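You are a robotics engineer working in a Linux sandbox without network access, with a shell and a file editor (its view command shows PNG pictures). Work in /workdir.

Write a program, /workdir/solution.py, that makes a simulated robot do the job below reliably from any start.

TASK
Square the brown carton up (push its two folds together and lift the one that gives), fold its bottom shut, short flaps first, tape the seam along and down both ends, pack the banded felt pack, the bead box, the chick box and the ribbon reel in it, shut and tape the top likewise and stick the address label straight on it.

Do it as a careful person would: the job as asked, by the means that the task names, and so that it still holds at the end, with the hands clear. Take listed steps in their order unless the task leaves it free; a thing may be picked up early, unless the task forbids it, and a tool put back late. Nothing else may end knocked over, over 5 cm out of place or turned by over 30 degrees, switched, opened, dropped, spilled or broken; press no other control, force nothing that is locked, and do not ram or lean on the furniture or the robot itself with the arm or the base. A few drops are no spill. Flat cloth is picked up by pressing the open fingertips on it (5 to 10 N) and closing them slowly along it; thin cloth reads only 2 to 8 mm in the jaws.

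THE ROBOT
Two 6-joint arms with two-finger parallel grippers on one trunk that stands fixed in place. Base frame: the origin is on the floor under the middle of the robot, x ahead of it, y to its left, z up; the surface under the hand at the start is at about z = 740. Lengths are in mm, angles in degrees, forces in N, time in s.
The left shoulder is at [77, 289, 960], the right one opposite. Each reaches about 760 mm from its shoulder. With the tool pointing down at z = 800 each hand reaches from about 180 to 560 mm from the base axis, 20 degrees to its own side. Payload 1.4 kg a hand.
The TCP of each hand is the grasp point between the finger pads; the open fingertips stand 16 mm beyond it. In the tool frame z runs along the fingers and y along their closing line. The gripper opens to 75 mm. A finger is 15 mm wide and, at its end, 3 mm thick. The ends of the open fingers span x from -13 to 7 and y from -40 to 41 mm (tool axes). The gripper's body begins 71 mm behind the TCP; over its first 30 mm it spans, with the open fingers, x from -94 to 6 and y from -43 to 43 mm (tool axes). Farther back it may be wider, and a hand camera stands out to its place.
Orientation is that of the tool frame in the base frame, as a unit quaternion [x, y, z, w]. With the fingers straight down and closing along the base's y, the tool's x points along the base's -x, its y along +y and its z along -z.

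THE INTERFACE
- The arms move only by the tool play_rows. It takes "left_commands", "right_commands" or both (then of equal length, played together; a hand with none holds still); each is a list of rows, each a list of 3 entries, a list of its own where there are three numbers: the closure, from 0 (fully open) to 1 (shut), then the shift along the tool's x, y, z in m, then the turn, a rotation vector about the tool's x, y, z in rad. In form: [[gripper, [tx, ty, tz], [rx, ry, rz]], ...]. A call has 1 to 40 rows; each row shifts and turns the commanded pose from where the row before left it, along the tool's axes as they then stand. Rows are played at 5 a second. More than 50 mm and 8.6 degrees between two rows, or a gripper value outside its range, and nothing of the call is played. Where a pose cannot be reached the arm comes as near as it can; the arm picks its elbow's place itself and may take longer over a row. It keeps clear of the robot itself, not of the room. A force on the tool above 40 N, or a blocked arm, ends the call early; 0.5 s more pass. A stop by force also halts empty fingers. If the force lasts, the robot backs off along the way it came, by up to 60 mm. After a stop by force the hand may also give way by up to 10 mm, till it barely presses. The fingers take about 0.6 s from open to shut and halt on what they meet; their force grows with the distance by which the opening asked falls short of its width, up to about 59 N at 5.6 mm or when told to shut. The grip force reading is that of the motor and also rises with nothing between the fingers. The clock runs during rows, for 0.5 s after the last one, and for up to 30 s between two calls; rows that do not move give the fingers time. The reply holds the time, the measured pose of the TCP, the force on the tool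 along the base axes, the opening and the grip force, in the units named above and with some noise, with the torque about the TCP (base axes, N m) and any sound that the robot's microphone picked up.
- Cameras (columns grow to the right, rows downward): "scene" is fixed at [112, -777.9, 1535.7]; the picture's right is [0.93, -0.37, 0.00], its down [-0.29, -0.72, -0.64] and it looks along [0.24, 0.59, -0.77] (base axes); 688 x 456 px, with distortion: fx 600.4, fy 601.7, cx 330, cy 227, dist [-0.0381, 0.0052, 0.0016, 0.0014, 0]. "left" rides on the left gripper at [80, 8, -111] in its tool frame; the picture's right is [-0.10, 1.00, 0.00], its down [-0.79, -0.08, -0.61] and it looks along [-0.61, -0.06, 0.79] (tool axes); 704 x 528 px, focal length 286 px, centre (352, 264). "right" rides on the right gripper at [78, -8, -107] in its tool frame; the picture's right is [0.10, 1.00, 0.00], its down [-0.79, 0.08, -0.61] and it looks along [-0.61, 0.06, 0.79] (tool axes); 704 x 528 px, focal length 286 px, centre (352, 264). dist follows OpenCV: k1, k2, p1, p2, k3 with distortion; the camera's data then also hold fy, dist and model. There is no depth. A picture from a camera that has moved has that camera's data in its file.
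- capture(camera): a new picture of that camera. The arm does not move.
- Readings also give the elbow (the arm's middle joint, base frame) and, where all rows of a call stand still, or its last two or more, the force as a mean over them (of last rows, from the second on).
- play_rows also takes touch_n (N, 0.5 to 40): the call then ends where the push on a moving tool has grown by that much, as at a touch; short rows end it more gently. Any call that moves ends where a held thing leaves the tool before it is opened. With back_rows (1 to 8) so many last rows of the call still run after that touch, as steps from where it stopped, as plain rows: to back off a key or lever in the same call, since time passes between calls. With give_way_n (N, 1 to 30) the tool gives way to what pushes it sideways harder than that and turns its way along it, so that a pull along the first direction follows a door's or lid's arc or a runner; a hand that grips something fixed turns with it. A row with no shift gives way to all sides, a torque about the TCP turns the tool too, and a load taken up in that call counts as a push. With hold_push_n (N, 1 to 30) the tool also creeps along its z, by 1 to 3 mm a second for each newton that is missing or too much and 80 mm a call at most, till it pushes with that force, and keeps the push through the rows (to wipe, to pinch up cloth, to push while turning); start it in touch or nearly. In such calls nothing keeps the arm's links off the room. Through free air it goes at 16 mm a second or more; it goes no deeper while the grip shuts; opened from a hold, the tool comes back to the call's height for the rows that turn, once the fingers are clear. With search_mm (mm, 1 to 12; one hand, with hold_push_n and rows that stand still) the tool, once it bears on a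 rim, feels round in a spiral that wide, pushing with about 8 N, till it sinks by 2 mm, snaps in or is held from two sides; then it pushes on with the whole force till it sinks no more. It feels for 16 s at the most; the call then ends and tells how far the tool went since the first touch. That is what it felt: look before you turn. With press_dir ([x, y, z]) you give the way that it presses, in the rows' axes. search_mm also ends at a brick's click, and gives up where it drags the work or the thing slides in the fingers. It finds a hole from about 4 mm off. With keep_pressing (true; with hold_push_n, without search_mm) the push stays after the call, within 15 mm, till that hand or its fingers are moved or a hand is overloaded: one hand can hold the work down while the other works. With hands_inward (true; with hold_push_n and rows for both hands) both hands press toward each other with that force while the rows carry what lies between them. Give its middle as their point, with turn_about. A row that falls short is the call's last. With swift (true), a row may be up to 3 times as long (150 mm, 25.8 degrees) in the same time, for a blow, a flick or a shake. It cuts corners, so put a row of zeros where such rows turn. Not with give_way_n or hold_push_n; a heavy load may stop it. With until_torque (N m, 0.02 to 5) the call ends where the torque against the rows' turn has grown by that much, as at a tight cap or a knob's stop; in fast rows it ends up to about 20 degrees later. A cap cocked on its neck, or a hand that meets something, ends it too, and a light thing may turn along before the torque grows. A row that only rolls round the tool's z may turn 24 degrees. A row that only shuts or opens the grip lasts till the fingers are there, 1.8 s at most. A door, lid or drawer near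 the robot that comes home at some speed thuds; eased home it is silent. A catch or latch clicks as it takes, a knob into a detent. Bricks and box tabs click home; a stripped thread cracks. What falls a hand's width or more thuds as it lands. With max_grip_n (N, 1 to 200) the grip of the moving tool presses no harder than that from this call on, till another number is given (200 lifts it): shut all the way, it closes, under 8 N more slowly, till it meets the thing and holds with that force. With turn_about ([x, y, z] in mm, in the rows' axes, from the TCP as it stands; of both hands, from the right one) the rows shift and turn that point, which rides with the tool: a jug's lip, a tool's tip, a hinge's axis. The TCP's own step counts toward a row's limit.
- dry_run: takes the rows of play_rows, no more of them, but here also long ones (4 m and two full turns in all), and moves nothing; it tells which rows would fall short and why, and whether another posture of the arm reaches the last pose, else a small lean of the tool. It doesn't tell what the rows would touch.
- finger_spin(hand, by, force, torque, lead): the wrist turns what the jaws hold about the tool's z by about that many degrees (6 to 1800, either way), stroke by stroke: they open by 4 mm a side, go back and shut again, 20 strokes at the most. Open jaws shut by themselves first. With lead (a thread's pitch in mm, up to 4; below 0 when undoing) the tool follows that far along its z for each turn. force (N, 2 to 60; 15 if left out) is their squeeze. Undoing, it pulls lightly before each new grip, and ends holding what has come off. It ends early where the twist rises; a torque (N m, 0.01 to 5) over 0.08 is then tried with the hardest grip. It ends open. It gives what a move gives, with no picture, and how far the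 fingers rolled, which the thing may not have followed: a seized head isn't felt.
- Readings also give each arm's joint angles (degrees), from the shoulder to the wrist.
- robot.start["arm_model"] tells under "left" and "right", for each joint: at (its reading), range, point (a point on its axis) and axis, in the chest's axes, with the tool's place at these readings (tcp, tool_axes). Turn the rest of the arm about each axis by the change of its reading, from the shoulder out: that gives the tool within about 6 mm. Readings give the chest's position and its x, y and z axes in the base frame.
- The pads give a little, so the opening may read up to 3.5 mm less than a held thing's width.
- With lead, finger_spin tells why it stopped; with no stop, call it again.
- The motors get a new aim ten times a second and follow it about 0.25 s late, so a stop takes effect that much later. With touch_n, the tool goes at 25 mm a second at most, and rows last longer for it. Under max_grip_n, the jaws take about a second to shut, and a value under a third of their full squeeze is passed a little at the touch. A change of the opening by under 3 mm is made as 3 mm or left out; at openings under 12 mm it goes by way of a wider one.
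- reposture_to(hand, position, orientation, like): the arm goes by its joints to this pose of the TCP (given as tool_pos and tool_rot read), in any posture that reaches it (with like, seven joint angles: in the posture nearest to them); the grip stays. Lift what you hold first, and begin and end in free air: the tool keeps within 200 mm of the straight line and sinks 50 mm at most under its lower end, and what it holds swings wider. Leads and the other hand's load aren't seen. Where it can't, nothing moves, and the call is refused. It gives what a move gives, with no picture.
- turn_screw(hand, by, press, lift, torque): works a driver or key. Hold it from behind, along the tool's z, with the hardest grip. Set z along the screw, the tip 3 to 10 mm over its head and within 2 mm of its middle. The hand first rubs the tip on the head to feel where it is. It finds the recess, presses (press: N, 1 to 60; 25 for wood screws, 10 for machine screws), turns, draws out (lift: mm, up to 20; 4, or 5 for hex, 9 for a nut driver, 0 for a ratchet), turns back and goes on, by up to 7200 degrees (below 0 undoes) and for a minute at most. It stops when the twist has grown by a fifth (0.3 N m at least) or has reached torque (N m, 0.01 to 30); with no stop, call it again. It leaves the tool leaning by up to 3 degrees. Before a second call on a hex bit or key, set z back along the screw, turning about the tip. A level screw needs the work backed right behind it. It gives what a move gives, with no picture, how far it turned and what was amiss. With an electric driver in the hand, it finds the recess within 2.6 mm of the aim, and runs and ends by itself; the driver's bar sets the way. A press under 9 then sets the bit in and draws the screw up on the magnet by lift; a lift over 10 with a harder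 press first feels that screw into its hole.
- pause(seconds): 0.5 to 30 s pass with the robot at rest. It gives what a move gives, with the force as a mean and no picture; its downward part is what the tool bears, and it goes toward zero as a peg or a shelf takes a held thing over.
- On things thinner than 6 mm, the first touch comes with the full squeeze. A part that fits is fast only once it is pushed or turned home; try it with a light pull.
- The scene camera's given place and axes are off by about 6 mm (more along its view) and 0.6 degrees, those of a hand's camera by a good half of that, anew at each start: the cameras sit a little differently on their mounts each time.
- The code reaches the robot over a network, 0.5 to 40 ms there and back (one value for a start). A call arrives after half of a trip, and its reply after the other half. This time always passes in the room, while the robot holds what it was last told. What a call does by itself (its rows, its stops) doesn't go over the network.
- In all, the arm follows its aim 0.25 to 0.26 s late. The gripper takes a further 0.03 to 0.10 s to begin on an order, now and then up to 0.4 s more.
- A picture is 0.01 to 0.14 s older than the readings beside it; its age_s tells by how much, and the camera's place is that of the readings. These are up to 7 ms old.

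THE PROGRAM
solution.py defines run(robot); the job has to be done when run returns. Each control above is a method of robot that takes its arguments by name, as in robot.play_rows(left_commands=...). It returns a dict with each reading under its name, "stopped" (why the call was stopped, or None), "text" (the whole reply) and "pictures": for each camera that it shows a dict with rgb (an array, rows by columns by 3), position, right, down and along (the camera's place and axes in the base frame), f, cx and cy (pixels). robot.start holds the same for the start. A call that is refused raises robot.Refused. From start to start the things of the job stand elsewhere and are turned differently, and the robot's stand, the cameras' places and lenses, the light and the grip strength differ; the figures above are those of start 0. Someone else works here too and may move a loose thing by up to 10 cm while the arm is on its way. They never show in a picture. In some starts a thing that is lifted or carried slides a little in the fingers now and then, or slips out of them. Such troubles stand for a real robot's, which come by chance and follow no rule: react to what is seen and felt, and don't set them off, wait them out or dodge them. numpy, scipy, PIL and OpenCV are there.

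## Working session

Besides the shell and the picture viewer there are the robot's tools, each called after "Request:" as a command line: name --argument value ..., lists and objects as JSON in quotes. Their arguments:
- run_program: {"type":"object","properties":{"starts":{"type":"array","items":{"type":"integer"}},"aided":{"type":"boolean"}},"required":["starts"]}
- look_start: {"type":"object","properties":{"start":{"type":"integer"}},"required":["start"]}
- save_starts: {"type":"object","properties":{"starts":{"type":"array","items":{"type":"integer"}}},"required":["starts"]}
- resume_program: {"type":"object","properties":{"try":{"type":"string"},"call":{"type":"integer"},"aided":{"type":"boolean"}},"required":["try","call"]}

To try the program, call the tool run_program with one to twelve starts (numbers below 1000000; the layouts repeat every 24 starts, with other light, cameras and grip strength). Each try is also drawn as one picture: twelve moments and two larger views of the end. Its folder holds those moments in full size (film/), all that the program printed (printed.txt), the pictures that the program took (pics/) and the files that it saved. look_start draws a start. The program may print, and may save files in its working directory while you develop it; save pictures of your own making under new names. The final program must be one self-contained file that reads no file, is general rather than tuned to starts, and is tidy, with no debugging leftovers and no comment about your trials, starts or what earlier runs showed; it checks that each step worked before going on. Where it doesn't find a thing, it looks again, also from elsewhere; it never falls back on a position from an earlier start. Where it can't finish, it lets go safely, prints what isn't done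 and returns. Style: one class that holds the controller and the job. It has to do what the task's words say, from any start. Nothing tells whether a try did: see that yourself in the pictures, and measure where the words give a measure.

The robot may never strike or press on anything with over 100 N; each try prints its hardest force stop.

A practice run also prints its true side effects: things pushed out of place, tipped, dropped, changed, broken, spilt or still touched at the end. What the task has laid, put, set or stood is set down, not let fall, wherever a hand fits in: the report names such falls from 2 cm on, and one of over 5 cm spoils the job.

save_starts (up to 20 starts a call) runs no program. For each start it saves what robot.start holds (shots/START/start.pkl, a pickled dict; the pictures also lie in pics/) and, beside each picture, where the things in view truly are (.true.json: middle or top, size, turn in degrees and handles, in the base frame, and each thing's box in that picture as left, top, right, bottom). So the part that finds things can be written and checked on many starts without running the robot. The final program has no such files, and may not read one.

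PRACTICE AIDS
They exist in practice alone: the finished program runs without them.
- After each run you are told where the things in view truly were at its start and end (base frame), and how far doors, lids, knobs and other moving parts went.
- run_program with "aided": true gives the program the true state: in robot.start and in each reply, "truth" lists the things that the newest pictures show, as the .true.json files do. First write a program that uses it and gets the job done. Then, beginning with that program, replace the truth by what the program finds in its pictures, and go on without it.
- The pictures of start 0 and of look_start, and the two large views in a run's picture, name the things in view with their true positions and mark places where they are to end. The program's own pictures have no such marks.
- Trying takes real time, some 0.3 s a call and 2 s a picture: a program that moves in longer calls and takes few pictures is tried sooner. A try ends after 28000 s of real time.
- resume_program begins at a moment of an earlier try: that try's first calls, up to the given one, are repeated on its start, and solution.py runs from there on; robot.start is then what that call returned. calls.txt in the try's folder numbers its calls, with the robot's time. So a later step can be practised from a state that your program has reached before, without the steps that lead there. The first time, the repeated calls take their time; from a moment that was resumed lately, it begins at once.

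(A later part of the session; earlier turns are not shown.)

View /workdir/v/o.png

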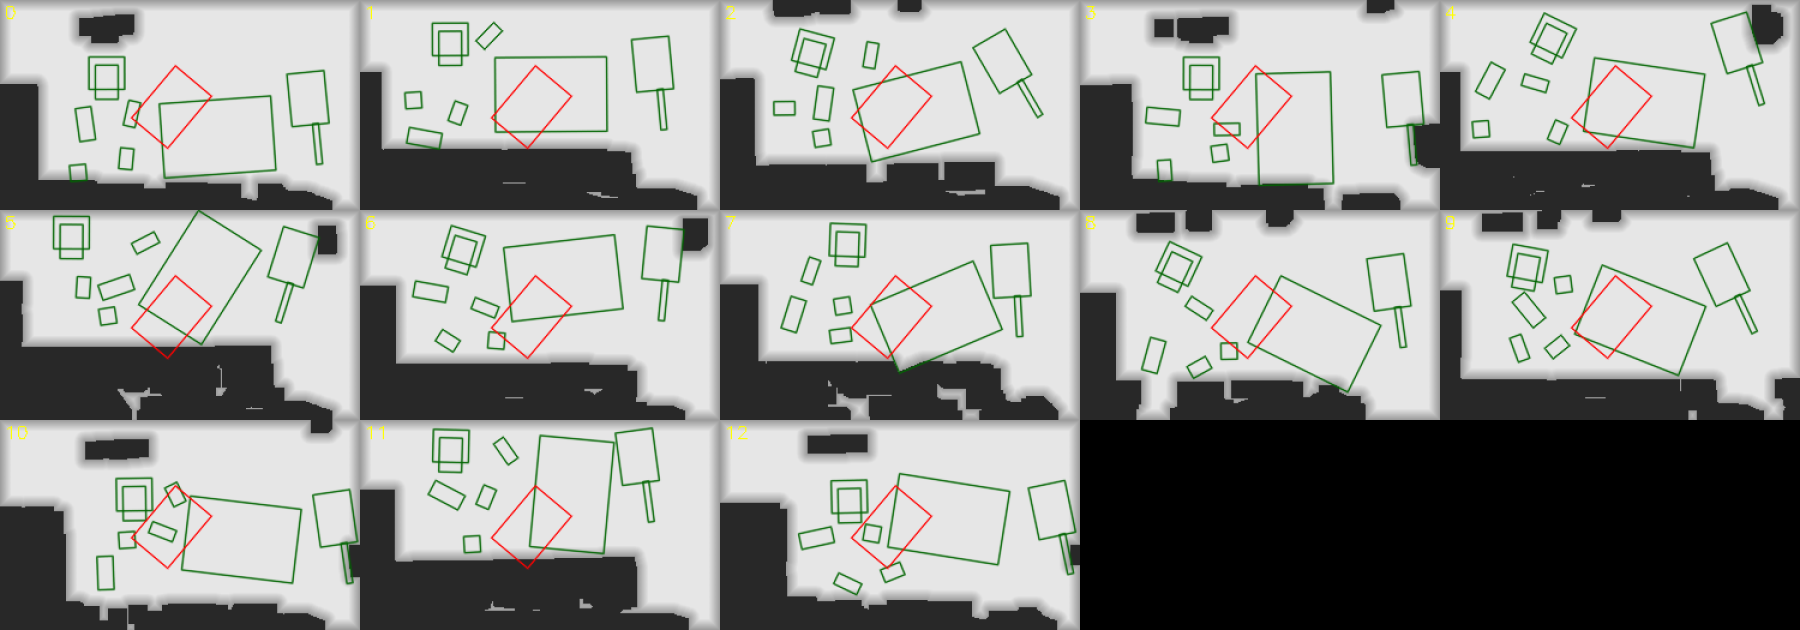

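```bash
cd /workdir; ls; wc -l src/*.py dev.py x3.py
```

```text
__pycache__
c0.txt
c1.txt
cal1.py
cal2.py
cal3.py
cal4.py
core.py
dev.py
ed.py
exp.py
fake.py
fk.sh
fr.py
geo.py
kin.py
last.sh
lay.py
lib.py
maps.py
ortho.py
per.py
pics
runs
s_tape.py
shots
solution.py
src
st
start0
sv.py
tile.py
v
x.py
x2.py
x3.py
x4.py
  185 src/10_geometry.py
  115 src/20_carton.py
   39 src/25_gun.py
   16 src/27_goods.py
  201 src/28_sight.py
  321 src/30_control.py
  159 src/35_look.py
   55 src/40_square.py
   92 src/50_turn.py
   50 src/60_fold.py
  156 src/70_tape.py
  109 src/80_pack.py
  130 dev.py
   65 x3.py
 1693 total
```

```bash
cd /workdir; cat src/00* src/10* src/20* 2>/dev/null
```

```text
"""Square up a flat carton, tape its bottom, pack it, tape its top and label it.

Lengths are in mm, angles in degrees and forces in N, all in the base frame.
"""
import re
from contextlib import suppress

import cv2
import numpy as np
from scipy.optimize import least_squares
from scipy.spatial.transform import Rotation

X, Y, Z = np.eye(3)
TABLE = 740.0
SIDE = {"left": 1, "right": -1}
OTHER = {"left": "right", "right": "left"}

# The arms: link lengths, joint ranges and joint stiffness (N m per rad).
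UPPER_ARM, FOREARM, ELBOW_BEND, WRIST = 264.0, 252.2, 13.76, 73.9
WRIST_TO_TCP = np.array([44.0, 0.0, 166.4])
LOWEST = np.array([-148.0, -88.0, 31.0, -88.0, 2.0, -118.0])
HIGHEST = np.array([173.0, 118.0, 175.0, 88.0, 178.0, 118.0])
STIFFNESS = np.array([80.0, 80.0, 80.0, 10.0, 10.0, 10.0])
FLEX = np.array([(0, 0.75, 0, 0, 0, 0), (0, 0.45, 0.95, 0, 0, 0), (0, 0.14, 0.3, 0.5, 0, 0), (0, 0, 0, 0, -0.45, 0),
                 (0, -0.7, -0.1, 0, 0, 0)])
PARKED = np.array([-20.0, -10.0, 100.0, 60.0, 90.0, 0.0])
STROKE = 75.0
ARMS_APART = 30.0

# The hand as balls: a finger in rows of (z, x from, x to, radius), the rest as (x, y, z, radius).
FINGER_ROWS = ((14, -6, 5, 2), (4, -17, 3, 3.5), (-8, -27, 2, 5), (-22, -38, 0, 7), (-37, -56, -3, 10),
               (-56, -81, -6, 13.5))
HAND_BALLS = ([(x, y, -90, 22) for x in (-74, -44, -14) for y in (-25, 25)]
              + [(-44, 0, z, 33) for z in (-120, -145, -166)]
              + [(x, 0, -119, 10) for x in (5, 25, 45, 62)] + [(88, 0, -119, 24)])

# The carton: half the distances between its creases, its card and its flaps.
HALF_LENGTH, HALF_WIDTH, HALF_HEIGHT, SHORT_CREASE = 110.0, 75.0, 48.0, 44.9
CARD, FLAP = 3.5, 76.0


class Trouble(Exception):
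    """A step of the job can't be done."""


def vec(*values):
    return np.array(values, float)


def unit(v):
    v = np.asarray(v, float)
    return v / np.linalg.norm(v, axis=-1, keepdims=True)


def sin(deg):
    return np.sin(np.radians(deg))


def cos(deg):
    return np.cos(np.radians(deg))


def arctan(y, x):
    return np.degrees(np.arctan2(y, x))


def times(amount, direction):
    """Amounts of any shape, each along a direction."""
    return np.asarray(amount, float)[..., None] * direction


def apply(matrix, v):
    return (matrix @ np.asarray(v, float)[..., None])[..., 0]


def turn(axis, deg):
    """Rotation matrices about an axis; both arguments broadcast."""
    cross = np.cross(np.eye(3), unit(axis)[..., None, :])
    deg = np.asarray(deg, float)[..., None, None]
    return np.eye(3) + sin(deg) * cross + (1 - cos(deg)) * (cross @ cross)


def frame(z, x):
    """Axes, as columns, with the given z and an x as near as may be to the given one."""
    z, x = np.broadcast_arrays(unit(z), np.asarray(x, float))
    x = unit(x - z * (x * z).sum(-1, keepdims=True))
    return np.stack([x, np.cross(z, x), z], -1)


def heading(deg):
    return times(cos(deg), X) + times(sin(deg), Y)


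def angle_between(a, b):
    return np.degrees(np.arccos(np.clip(((a * b).sum((-1, -2)) - 1) / 2, -1, 1)))


def combinations(*choices):
    """Every combination of the choices."""
    return [a.ravel() for a in np.meshgrid(*[np.asarray(c, float) for c in choices], indexing="ij")]


def blend(knots, at):
    """Rows on the polygon through the knots, at fractional knot numbers."""
    knots = np.asarray(knots, float)
    low = np.clip(np.floor(at).astype(int), 0, max(len(knots) - 2, 0))
    share = (at - low).reshape(-1, *[1] * (knots.ndim - 1))
    return knots[low] * (1 - share) + knots[np.minimum(low + 1, len(knots) - 1)] * share


def forward(hand, q):
    """The TCP, the tool's axes, the arm's joints and the wrist link's axes, as the motors reckon them."""
    side = SIDE[hand]
    q = np.moveaxis(np.asarray(q, float), -1, 0)
    swing = turn(Z, -side * q[0])
    points = [vec(60, 300 * side, 960) + 20 * swing[..., 0]]
    for length, lean in ((UPPER_ARM, q[1]), (FOREARM, q[1] + q[2] - ELBOW_BEND), (WRIST, q[1] + q[2] + q[3])):
        points.append(points[-1] + length * (times(sin(lean), swing[..., 0]) + times(cos(lean), Z)))
    link = swing @ turn(Y, q[1] + q[2] + q[3])
    axes = link @ turn(X, side * (90 - q[4])) @ turn(Z, -side * q[5])
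    return points[-1] + axes @ WRIST_TO_TCP, axes, points, link


def inverse(hand, position, axes):
    """The joint angles for a pose of the TCP; out of reach, the elbow is straight."""
    side = SIDE[hand]
    wrist = position - axes @ WRIST_TO_TCP - vec(60, 300 * side, 960)
    swing = arctan(wrist[..., 1], wrist[..., 0])
    local = turn(Z, -swing) @ axes
    pitch = (arctan(local[..., 0, 2], local[..., 2, 2]) + 60) % 360 - 60
    yaw = np.degrees(np.arcsin(np.clip(-local[..., 1, 2], -1, 1)))
    rest = turn(X, -yaw) @ turn(Y, -pitch) @ local
    out = np.hypot(wrist[..., 0], wrist[..., 1]) - 20 - WRIST * sin(pitch)
    up = wrist[..., 2] - WRIST * cos(pitch)
    span = np.hypot(out, up)
    bend = np.degrees(np.arccos(np.clip((span ** 2 - UPPER_ARM ** 2 - FOREARM ** 2) / (2 * UPPER_ARM * FOREARM), -1, 1)))
    lean = arctan(out, up) - arctan(FOREARM * sin(bend), UPPER_ARM + FOREARM * cos(bend))
    q = [-side * swing, lean, bend + ELBOW_BEND, pitch - lean - bend - ELBOW_BEND, 90 - side * yaw,
         -side * arctan(rest[..., 1, 0], rest[..., 0, 0])]
    return np.stack(q, -1)


def offsets(q, error):
    """By how much the links stand off the readings of their joints, through an arm's errors and its weight."""
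    q = np.asarray(q, float)
    leans = np.cumsum(q[..., 1:4], -1) - ELBOW_BEND * Y
    return error[:6] + np.concatenate([sin(leans), cos(leans[..., 2:]) * cos(q[..., 4:5]), np.ones_like(q[..., :1])], -1) @ FLEX


def margin(q):
    """How far the joints are from the ends of their ranges."""
    return np.minimum(q - LOWEST, HIGHEST - q).min(-1)


def attitudes(step=13, most=105):
    """Tool axes spread evenly over all that point down or lean by up to the given angle."""
    ways = [times(sin(tilt), heading(np.linspace(0, 360, 1 + int(360 * sin(tilt) / step), endpoint=False))) - cos(tilt) * Z
            for tilt in np.arange(0, most, step)]
    upright = frame(np.vstack(ways), vec(0.01, 0.003, 1))
    return (upright[:, None] @ turn(Z, np.arange(0, 360, 15))).reshape(-1, 3, 3)


def hand_balls(opening):
    """Balls (x, y, z, radius) that fill the hand, in tool axes."""
    fingers = [(x, side * (opening / 2 + r), z, r) for z, first, last, r in FINGER_ROWS for side in (1, -1)
               for x in np.linspace(first, last, 2 + int((last - first) / (1.5 * r + 9)))]
    return np.array(fingers + HAND_BALLS, float)


def block_gaps(centres, blocks):
    """The distance of each point from the nearest block; a block is (centre, axes, half size)."""
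    middle, axes, half = (np.array(part, np.float32) for part in zip(*blocks))
    columns = axes.transpose(1, 2, 0).reshape(3, -1)
    local = centres.astype(np.float32) @ columns - np.einsum("mi,mij->jm", middle, axes).ravel()
    beyond = np.abs(local).reshape(*local.shape[:-1], 3, len(half)) - half.T
    outside = np.sqrt((np.maximum(beyond, 0) ** 2).sum(-2))
    return (outside + np.minimum(beyond.max(-2), 0)).min(-1)


def ball_gaps(balls, others):
    """The least distance between two sets of balls, each (centres, radii)."""
    (a, radii), (b, other_radii) = balls, others
    squares = (a * a).sum(-1)[..., :, None] + (b * b).sum(-1)[..., None, :] - 2 * a @ np.swapaxes(b, -1, -2)
    return (np.sqrt(np.maximum(squares, 0)) - radii[:, None] - other_radii).min((-1, -2))



TIP = vec(-0.5, 0, 16)
ATTITUDES = attitudes()
OUTSIDE = vec(HALF_LENGTH + CARD, HALF_WIDTH + CARD, HALF_HEIGHT)
GAUGE_LEAN = 24.0
GAUGE = {hand: fold / sin(GAUGE_LEAN) - 6 for hand, fold in (("left", 4.0), ("right", 9.2))}
GAUGE_TIP = {hand: vec(-3, -SIDE[hand] * (GAUGE[hand] / 2 + 3), 16) for hand in SIDE}
CROSSWISE = OUTSIDE[[1, 0, 2]]
FLAPS = {"right": (0, 1), "left": (0, -1), "far": (1, 1), "near": (1, -1)}


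def upright(centre, axes):
    """The pose of a standing carton, with z up and x along its seam to the right."""
    return centre, frame(Z, axes[:, 0] * -np.sign(axes[1, 0]))


def crease(box, name):
    """The middle of an upper flap's crease, the way out of its wall and its half length."""
    (centre, axes), (axis, sign) = box, FLAPS[name]
    out = sign * axes[:, axis]
    return (centre + out * (OUTSIDE[axis] - CARD / 2) + Z * (SHORT_CREASE, HALF_HEIGHT)[axis], out,
            (HALF_WIDTH, HALF_LENGTH)[axis])


def on_flap(box, name, deg, radius, along=0.0, off=CARD / 2):
    """A point on the outside of an upper flap that is folded in by an angle, and the flap's normal."""
    middle, out, _ = crease(box, name)
    normal = cos(deg) * out + sin(deg) * Z
    return middle + radius * (cos(deg) * Z - sin(deg) * out) + off * normal + along * np.cross(Z, out), normal


def open_carton(box, folds):
    """Blocks for the walls of a standing carton and for those upper flaps whose angles are given."""
    blocks = []
    for name in FLAPS:
        middle, out, half = crease(box, name)
        blocks.append((vec(*middle[:2], (middle[2] + TABLE) / 2), frame(Z, out), vec(CARD / 2, half, (middle[2] - TABLE) / 2)))
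        if name in folds:
            point, normal = on_flap(box, name, folds[name], FLAP / 2, off=0)
            blocks.append((point, frame(unit(point - middle), normal), vec(CARD / 2, half, FLAP / 2)))
    return blocks


def whole_carton(box, ends, size=OUTSIDE):
    """One block round a carton whose flaps stand out by so much at its two ends."""
    (centre, axes), (below, above) = box, ends
    return centre + axes[:, 2] * (above - below) / 2, axes, size + Z * (above + below) / 2


def tube(box, hinge, ends, size):
    """Blocks for a carton whose flaps stand out at its ends, without the flap at the hinge."""
    (centre, axes), out = box, -(HALF_HEIGHT + FLAP / 2) * Z
    flaps = [(out + side * (size[0] - CARD / 2) * X, vec(CARD / 2, size[1], FLAP / 2)) for side in (1, -1)]
    flaps += [(out - hinge[1] * Y, vec(size[0], CARD / 2, FLAP / 2))]
    return [(centre + axes @ middle, axes, half) for middle, half in flaps] + [whole_carton(box, (0, ends[1]), size)]


def lowest_point(block):
    return block[0][2] - np.abs(block[1][2]) @ block[2]


def press_knot(point, normal, force, blocks, axes=ATTITUDES):
    """A knot at which the shut fingertips push on a face; they hold best with their ends or narrow sides."""
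    local = apply(np.swapaxes(axes, -1, -2), normal)
    dislike = (1 + local[..., 2]) / 2 + 4 * np.maximum(np.abs(local[..., 1]) - 0.3, 0)
    return dict(place=point + times(np.abs(local) @ vec(7.5, 3, 0), normal), axes=axes, force=-force * normal,
                blocks=blocks, dislike=np.where(local[..., 2] > 0.15, np.inf, dislike))


def hook_knot(box, name, deg, radius, force, blocks, opening, along=0.0, rise=0.0):
    """A knot at which the jaws straddle a flap's edge and the outer finger's pad pushes the flap."""
    point, normal = on_flap(box, name, deg, radius, along)
    out = crease(box, name)[1]
    tilt, lean, swivel, side = combinations(range(-40, 51, 8), range(-60, 61, 10), (-20, -10, 0, 10, 20), (1, -1))
    across = np.cross(Z, out)
    fingers = times(cos(lean), -times(cos(tilt), Z) - times(sin(tilt), out)) + times(sin(lean), across)
    axes = frame(fingers, times(side, across)) @ turn(Z, swivel)
    inward = axes[:, :, 1] * -np.sign(axes[:, :, 1] @ out)[:, None]
    local = apply(np.swapaxes(axes, 1, 2), normal)
    place = point + rise * Z + inward * opening / 2 + times(7.5 * np.abs(local[:, 0]), normal)
    slant = tilt + max(deg, 0)
    dislike = (swivel / 20) ** 2 + (lean / 60) ** 2 + (np.maximum(slant - 100, 0) / 25) ** 2
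    return dict(place=place, axes=axes, force=-force * normal, blocks=blocks,
                dislike=np.where((slant >= 0) & (slant < 145), dislike, np.inf))


def fold_knot(box, name, deg, radius, force, blocks):
    """A knot at which the shut fingertips push a flap from above, where the arm is stiffest."""
    axes = ATTITUDES[ATTITUDES[:, 2, 2] < -cos(55)]
    knot = press_knot(*on_flap(box, name, deg, radius), force, blocks, axes)
    return {**knot, "dislike": 5 * (1 + axes[:, 2, 2])}


def pinch_knot(box, name, inward, depth, force, blocks):
    """A knot at which the jaws straddle an end wall and its folded flap, off the middle, where the hand has room."""
    middle, out, _ = crease(box, name)
    tilts = (0,) if depth >= 0 else (-16, -8, 0, 8, 16)
    tilt, lean, side, along = combinations(tilts, (-16, -8, 0, 8, 16), (1, -1), (5, 15, 25, 35))
    across = times(side, np.cross(Z, out))
    fingers = times(sin(lean), across) + times(sin(tilt), out) - times(cos(lean) * cos(tilt), Z)
    return dict(place=middle - inward * out - depth * Z + times(along, across), force=-force * Z, blocks=blocks,
                axes=frame(fingers, across), dislike=(np.abs(lean) + np.abs(tilt)) / 20)


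def standing(place, azimuth, height):
    """The pose of a carton that stands with its z down and its x to the right at this azimuth."""
    along = -heading(azimuth)
    return vec(*place, TABLE + height), np.column_stack([along, np.cross(-Z, along), -Z])


def lying(place, azimuth, size=OUTSIDE):
    """The pose of a carton on its side, with its z away from the robot."""
    along = -heading(azimuth)
    return vec(*place, TABLE + size[1]), np.column_stack([along, -Z, np.cross(Z, along)])
```

```bash
cd /workdir; cat src/25* src/27* src/28*
```

```text
# The tape gun, in axes that start at its roller: x to its nose, y to the side of its roll, z up as it lies.
ROLLER, GUN_HEIGHT, GUN_WEIGHT = 12.0, 29.0, 3.3
ROLL, GUN_MASS = vec(-102, 58, 0), vec(-120, 60, -10)
GUN_BALLS = np.array([(0, 0, z, ROLLER) for z in (-14, 0, 14)]
                     + [(ROLL[0] + 39 * cos(a), ROLL[1] + 39 * sin(a), z, 14) for a in range(0, 360, 30) for z in (-12, 12)]
                     + [(x, 32, 0, 16) for x in (-175, -210, -245, -280)]
                     + [(x, y, -26, 3) for x, y in ((-25, 0), (-55, 3), (-90, 5), (-125, 12), (-160, 15), (-25, 25), (-160, 70))])
TAPING_GRIP = vec(-178, 32, -7), frame(vec(sin(15), 0, -cos(15)), X)
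TURNING_GRIP = vec(-235, 32, -2), frame(vec(sin(10), 0, -cos(10)), -X)


def gun_blocks(gun):
    origin, axes = gun
    return {"gun head": (origin + axes @ vec(-75, 49, 0), axes, vec(88, 62, GUN_HEIGHT)),
            "gun handle": (origin + axes @ vec(-228, 32, 0), axes, vec(68, 10, 16))}


def swung(gun, deg):
    """The pose of the lying gun after a turn about its roll."""
    origin, axes = gun
    pivot = origin + axes @ ROLL
    return pivot + apply(turn(Z, deg), origin - pivot), turn(Z, deg) @ axes


def rolling(tilt):
    """The axes of the gun as it rolls along x; at no tilt its nose points down."""
    nose, side = vec(sin(tilt), 0, -cos(tilt)), vec(-cos(tilt), 0, -sin(tilt))
    return np.column_stack([nose, side, np.cross(nose, side)])


def hold_knot(box, height, force, blocks):
    """A knot at which the open fingertips press both long flaps down."""
    centre, axes = box
    tilt, side, swivel = combinations(range(-50, 51, 10), (1, -1), (-20, 0, 20))
    tool = turn(Z, swivel) @ frame(times(sin(tilt), axes[:, 0]) - times(cos(tilt), Z), times(side, axes[:, 0]))
    return dict(place=centre + times(HALF_HEIGHT + CARD / 2 + height + 7.5 * np.abs(tool[:, 2, 0]), Z), axes=tool,
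                force=-force * Z, blocks=blocks, dislike=(tilt / 40) ** 2 + (swivel / 20) ** 2)


# The goods: half their sizes, and for each its side of the carton, how far out it lies and what it lies on.
GOODS = {"felt pack": vec(55.5, 26.5, 13), "bead box": vec(35, 22.5, 14), "chick box": vec(42.5, 20, 17.5),
         "ribbon reel": vec(27, 27, 12)}
STOWAGE = {"felt pack": (1, 31, None), "bead box": (1, 35, "felt pack"), "chick box": (-1, 37, None),
           "ribbon reel": (-1, 33, "chick box")}
FLOOR = 7.0
DOWN = frame(-Z, X)


def filled(half):
    """Balls (x, y, z, radius) that fill a flat block."""
    reach = half[:2] - half[2]
    x, y = combinations(np.linspace(-reach[0], reach[0], 4), (-reach[1], reach[1]))
    return np.column_stack([x, y, 0 * x, 0 * x + half[2]])


# What the things look like: hue and saturation from and to, and the most brightness beside the table's.
COLOURS = {"carton": (22, 40, 0.27, 0.8, 2), "gun": (-10, 12, 0.42, 1, 2), "feeder": (200, 225, 0.09, 0.32, 0.62),
           "felt pack": (312, 348, 0.2, 0.6, 2), "bead box": (205, 222, 0.4, 1, 2), "chick box": (40, 60, 0.5, 1, 2),
           "ribbon reel": (115, 160, 0.3, 1, 2)}
FEEDER, LABEL, LABEL_PLACE = vec(59.5, 54.2, 35.6), vec(38, 57, 0.1), vec(0, -30, 75)
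# The panels of the flat carton: middle, slope, half length and half width.
FLAT = ((0, 0, 1.9, 0, 112, 48), (0, 0, 1.9, 0, 106.5, 124.4), (-36, 0, 7.9, 2, 76, 45), (-35, 0, 7.9, 2, 71.3, 121.2),
        (151, 0, 10.6, 0, 111, 48), (150, 0, 10.6, 0, 106.7, 124.4), (186, 0, 4.4, 2, 76, 45), (185, 0, 4.4, 2, 71.3, 121.2))
OPEN_TIPS = np.array([(5.5, -39.1, 15), (5.5, 39.1, 15)], float)
TURNS = {"flat carton": range(-180, 0, 10), "gun": range(-56, 57, 8), "feeder": range(-130, -49, 10), "ribbon reel": (0,),
         **dict.fromkeys(("felt pack", "bead box", "chick box"), range(0, 180, 15))}
FAIR_MATCH = 0.5
GATES = (24, 16, 10, 6, 4, 2.5, 1.5, 1.5)
CAMERA, SIGHT = vec(80, 0, -111), unit(vec(-0.3, 0, 1))
MAP_STEP = 4.0
MAP = np.stack(np.meshgrid(np.arange(60, 760, MAP_STEP), np.arange(-740, 460, MAP_STEP), TABLE, indexing="ij"), -1)[:, :, 0]

# How far the errors of an arm (joints, base, camera's place, camera's turn) may lie from none, and from the calibrated ones.
UNKNOWN = vec(0.6, 0.6, 0.7, 3, 2, 2.5, 12, 4, 5, 4, 3, 5, 0.3, 0.3, 0.3)
SLACK = np.repeat([0.3, 2, 0.01, 0.01], [6, 3, 3, 3])

# Joint angles from which the hands look over the table, and which together show the errors of the joints.
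SURVEY = {"left": ((22, 0, 108, 78, 87, 22), (1, 25, 78, 76, 78, 1), (14, 35, 72, 52, 90, 14), (29, 15, 125, 11, 40, 106),
                   (37, 49, 42, 75, 38, -12), (64, 52, 45, 68, 112, -41), (52, 32, 96, 6, 107, -71),
                   (22, 12, 121, 30, 37, -97), (58, -20, 156, -11, 102, -46)),
          "right": ((0, -4, 112, 79, 90, 0), (-32, 37, 64, 78, 82, -33), (-31, 19, 101, 67, 43, -85),
                    (7, -29, 165, -7, 106, -88), (66, 26, 109, 77, 138, -83), (31, 34, 64, 78, 83, 31),
                    (64, -5, 123, 42, 126, 89), (-22, 34, 97, 63, 44, 80), (-17, -76, 139, 64, 86, -39))}


def placed(blocks, centre, axes):
    return [(centre + axes @ middle, axes @ own, half) for middle, own, half in blocks]


def disc(centre, radius, half_height):
    return [(centre, turn(Z, deg), vec(1.017 * radius * cos(15), 1.017 * radius * sin(15), half_height)) for deg in range(0, 180, 30)]


def panels(skew, upper, lower):
    """Blocks for the walls and flaps of a carton, about its middle; the flaps' angles come in the order of FLAPS."""
    across, blocks = heading(90 - skew), []
    for (axis, sign), up, down in zip(FLAPS.values(), upper, lower):
        out = sign * (np.cross(across, Z), Y)[axis]
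        middle = sign * (HALF_LENGTH * X, HALF_WIDTH * across)[axis] + out * CARD / 2
        half, height = ((HALF_WIDTH, SHORT_CREASE), (HALF_LENGTH, HALF_HEIGHT))[axis]
        blocks.append((middle, frame(Z, out), vec(CARD / 2, half, height)))
        for end, deg in ((1, up), (-1, down)):
            way = end * cos(deg) * Z - sin(deg) * out
            blocks.append((middle + end * height * Z + way * FLAP / 2, frame(way, cos(deg) * out + end * sin(deg) * Z),
                           vec(CARD / 2, half - 3.3, FLAP / 2)))
    return blocks


def looks(name):
    """Blocks for the coloured parts of a thing that keeps its shape, about the point on the table that tells its place."""
    if name == "gun":
        return disc(ROLL + (GUN_HEIGHT + 23.5) * Z, 36.8, 3) + [(vec(-227.3, 31, GUN_HEIGHT), np.eye(3), vec(65.3, 10, 15.6))]
    if name == "flat carton":
        return [(vec(*middle), turn(Y, -slope), vec(half_length, half_width, 1.9)) for *middle, slope, half_length, half_width in FLAT]
    if name == "felt pack":
        return [(vec(37.5 * side, 0, 24.2), np.eye(3), vec(17.5, 26.1, 2)) for side in (1, -1)]
    half = GOODS.get(name, FEEDER)
    return disc(half[2] * Z, half[0] - 2, half[2] + 0.6) if half[0] == half[1] else [(half[2] * Z, np.eye(3), half)]


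def on_table(place):
    """The pose that belongs to x, y and a turn."""
    return vec(*place[:2], TABLE), turn(Z, place[2])


def rigid_model(name, place, spread=(30, 30, 20)):
    """What fit needs to know of a thing that keeps its shape."""
    blocks = looks(name)
    return dict(colour=name.replace("flat ", ""), shape=lambda p: placed(blocks, *on_table(p)), guess=vec(*place), spread=vec(*spread))


def footprint(block):
    """A level block drawn out up and down without end."""
    centre, axes, half = block
    return centre, axes, np.where(np.abs(axes[2]) > 0.9, 2000, half)


def bulk(name, place):
    """The blocks that the arms have to keep clear of, for a thing at a place."""
    origin, axes = on_table(place)
    if name == "gun":
        return gun_blocks((origin + GUN_HEIGHT * Z, axes))
    if name == "feeder":
        return {name: (origin + FEEDER[2] * Z, axes, FEEDER), "feeder label": (origin + axes @ LABEL_PLACE, axes, LABEL)}
    if name == "flat carton":
        return {"carton": (origin + axes @ vec(HALF_WIDTH, 0, 6), axes, vec(186, 124, 6))}
    return {name: (origin + GOODS[name][2] * Z, axes, GOODS[name])}


def carton_model(box, angles):
    """What fit needs to know of the opened carton; its angles are its skew and those of its upper and lower flaps."""
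    centre, axes = box
    loose = np.r_[1 if min(angles[1:5]) > 85 or min(angles[5:]) > 85 else 10, np.where(angles[1:] > 85, 0.01, 5 + angles[1:] / 4)]
    return dict(colour="carton", guess=np.r_[centre[:2], 0, angles], spread=np.r_[25, 25, 12, loose],
                shape=lambda p: placed(panels(p[3], p[4:8], p[8:]), vec(*p[:2], centre[2]), turn(Z, p[2]) @ axes))


def ray_gaps(origins, directions, blocks):
    """The angle (rad) by which each ray misses the blocks; it is negative for a ray that hits."""
    middle, axes, half = (np.array(part) for part in zip(*blocks))
    start = origins @ axes - middle[:, None] @ axes
    way, half = directions @ axes, half[:, None]
    one, two = [1, 2, 0], [2, 0, 1]
    beyond = np.abs(np.cross(start, way)) - half[..., one] * np.abs(way[..., two]) - half[..., two] * np.abs(way[..., one])
    return ((beyond / np.sqrt(1.0001 - way ** 2)).max(-1) / np.maximum(-(start * way).sum(-1), 80)).min(0)


class View:
    """A picture of a hand's camera, with the joint readings at which it was taken."""

    def __init__(self, hand, q, picture, white):
        self.hand, self.q, self.focal, self.middle = hand, q, picture["f"], vec(picture["cx"], picture["cy"]) - 0.5
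        position, tool = forward(hand, q)[:2]
        self.mount = tool.T @ (picture["position"] - position), tool.T @ frame(picture["along"], picture["right"])
        self.edges = {}
        self.rgb = np.float32(picture["rgb"] / white)
        self.hue, self.saturation, self.value = cv2.split(cv2.cvtColor(cv2.GaussianBlur(self.rgb, (0, 0), 1.1), cv2.COLOR_RGB2HSV))

    def camera(self, error):
        """The camera's true place and axes, given the errors of the joints, of the arm's base and of the mount."""
        position, tool = forward(self.hand, self.q + offsets(self.q, error))[:2]
        twist = Rotation.from_rotvec(error[12:], degrees=True).as_matrix()
        return position + error[6:9] + tool @ (self.mount[0] + error[9:12]), tool @ twist @ self.mount[1]

    def pixels(self, points, error):
        origin, axes = self.camera(error)
        local = (points - origin) @ axes
        return self.middle + self.focal * local[..., :2] / np.maximum(local[..., 2:], 1)

    def mask(self, colour):
        first, last, pale, strong, bright = COLOURS[colour]
        mask = ((self.hue - first) % 360 < last - first) & (pale < self.saturation) & (self.saturation < strong)
        return cv2.morphologyEx(np.uint8(mask & (0.07 < self.value) & (self.value < bright)), cv2.MORPH_OPEN, np.ones((3, 3)))

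    def patches(self, colour):
        """The mask of a colour, with printed fields and other gaps filled in."""
        mask = self.mask(colour)
        for contour in cv2.findContours(cv2.morphologyEx(mask, cv2.MORPH_CLOSE, np.ones((5, 5))), cv2.RETR_EXTERNAL, cv2.CHAIN_APPROX_SIMPLE)[0]:
            cv2.fillConvexPoly(mask, cv2.convexHull(contour), 1)
        return mask

    def hidden(self):
        """Where the picture shows the robot's dark parts."""
        return np.uint8((self.value < 0.52) & (self.saturation < 0.14))

    @staticmethod
    def sample(image, pixels):
        pixels = np.float32(pixels)
        return cv2.remap(np.float32(image), pixels[..., 0], pixels[..., 1], cv2.INTER_LINEAR, borderValue=(np.nan,) * 3)

    def rays(self, pixels):
        return unit(np.column_stack([(pixels - self.middle) / self.focal, np.ones(len(pixels))]))

    def outline(self, colour):
        if colour not in self.edges:
            self.edges[colour] = self.trace(colour)
        return self.edges[colour]

    def trace(self, colour):
        """Rays, in the camera's axes, to the edge of what has a colour where nothing dark lies beyond, and just outside it."""
        contours = [c[:, 0] for c in cv2.findContours(self.mask(colour), cv2.RETR_EXTERNAL, cv2.CHAIN_APPROX_NONE)[0] if len(c) > 24]
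        if not contours:
            return np.zeros((2, 0, 3))
        points = np.vstack([c[::3] for c in contours])
        tangent = np.vstack([(np.roll(c, -3, 0) - np.roll(c, 3, 0))[::3] for c in contours]) + 1e-6
        out = unit(tangent[:, ::-1] * vec(-1, 1))
        across = points[:, None] + out[:, None] * np.arange(-3, 4.1, 0.5)[:, None]
        colours = self.sample(self.rgb, across)
        step = colours[:, :2].mean(1) - colours[:, -2:].mean(1)
        inside = ((colours - colours[:, -2:].mean(1, keepdims=True)) * step[:, None]).sum(-1) / ((step ** 2).sum(-1)[:, None] + 1e-6)
        points = points + out * (np.clip(inside, 0, 1).sum(1, keepdims=True) / 2 - 2.85)
        good = (self.sample(self.value, across)[:, -1] > 0.5) & (np.linalg.norm(step, axis=1) > 0.15)
        return np.array([self.rays(points[good]), self.rays(points[good] + out[good])])


def fingertip_hint(views):
    """A function that tells how far the open fingertips, as one hand's views show them, lie from where its errors put them."""
    view, found = views[0], []
    position, tool = forward(view.hand, view.q + offsets(view.q, np.zeros(15)))[:2]
    image = np.percentile([other.value + other.saturation for other in views], 75, axis=0)
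    for tip in OPEN_TIPS:
        end, shaft = view.pixels(position + np.array([tip, tip - vec(2, -np.sign(tip[1]), 10)]) @ tool.T, np.zeros(15))
        pixels = end + np.stack(np.meshgrid(*[np.arange(-24, 24, 0.25)] * 2), -1)
        window = view.sample(image, pixels)
        parts = cv2.connectedComponents(np.uint8(window < np.percentile(window, (4, 70)).mean()))[1]
        finger = pixels[parts == np.bincount(parts[-1])[1:].argmax() + 1]
        reach = finger @ unit(end - shaft)
        found.append(finger[reach > reach.max() - 2].mean(0))

    def hint(errors):
        mount = np.r_[np.zeros(9), errors[view.hand][9:]]
        return (view.pixels(position + OPEN_TIPS @ tool.T, mount) - found).ravel() / 0.8

    return hint
```

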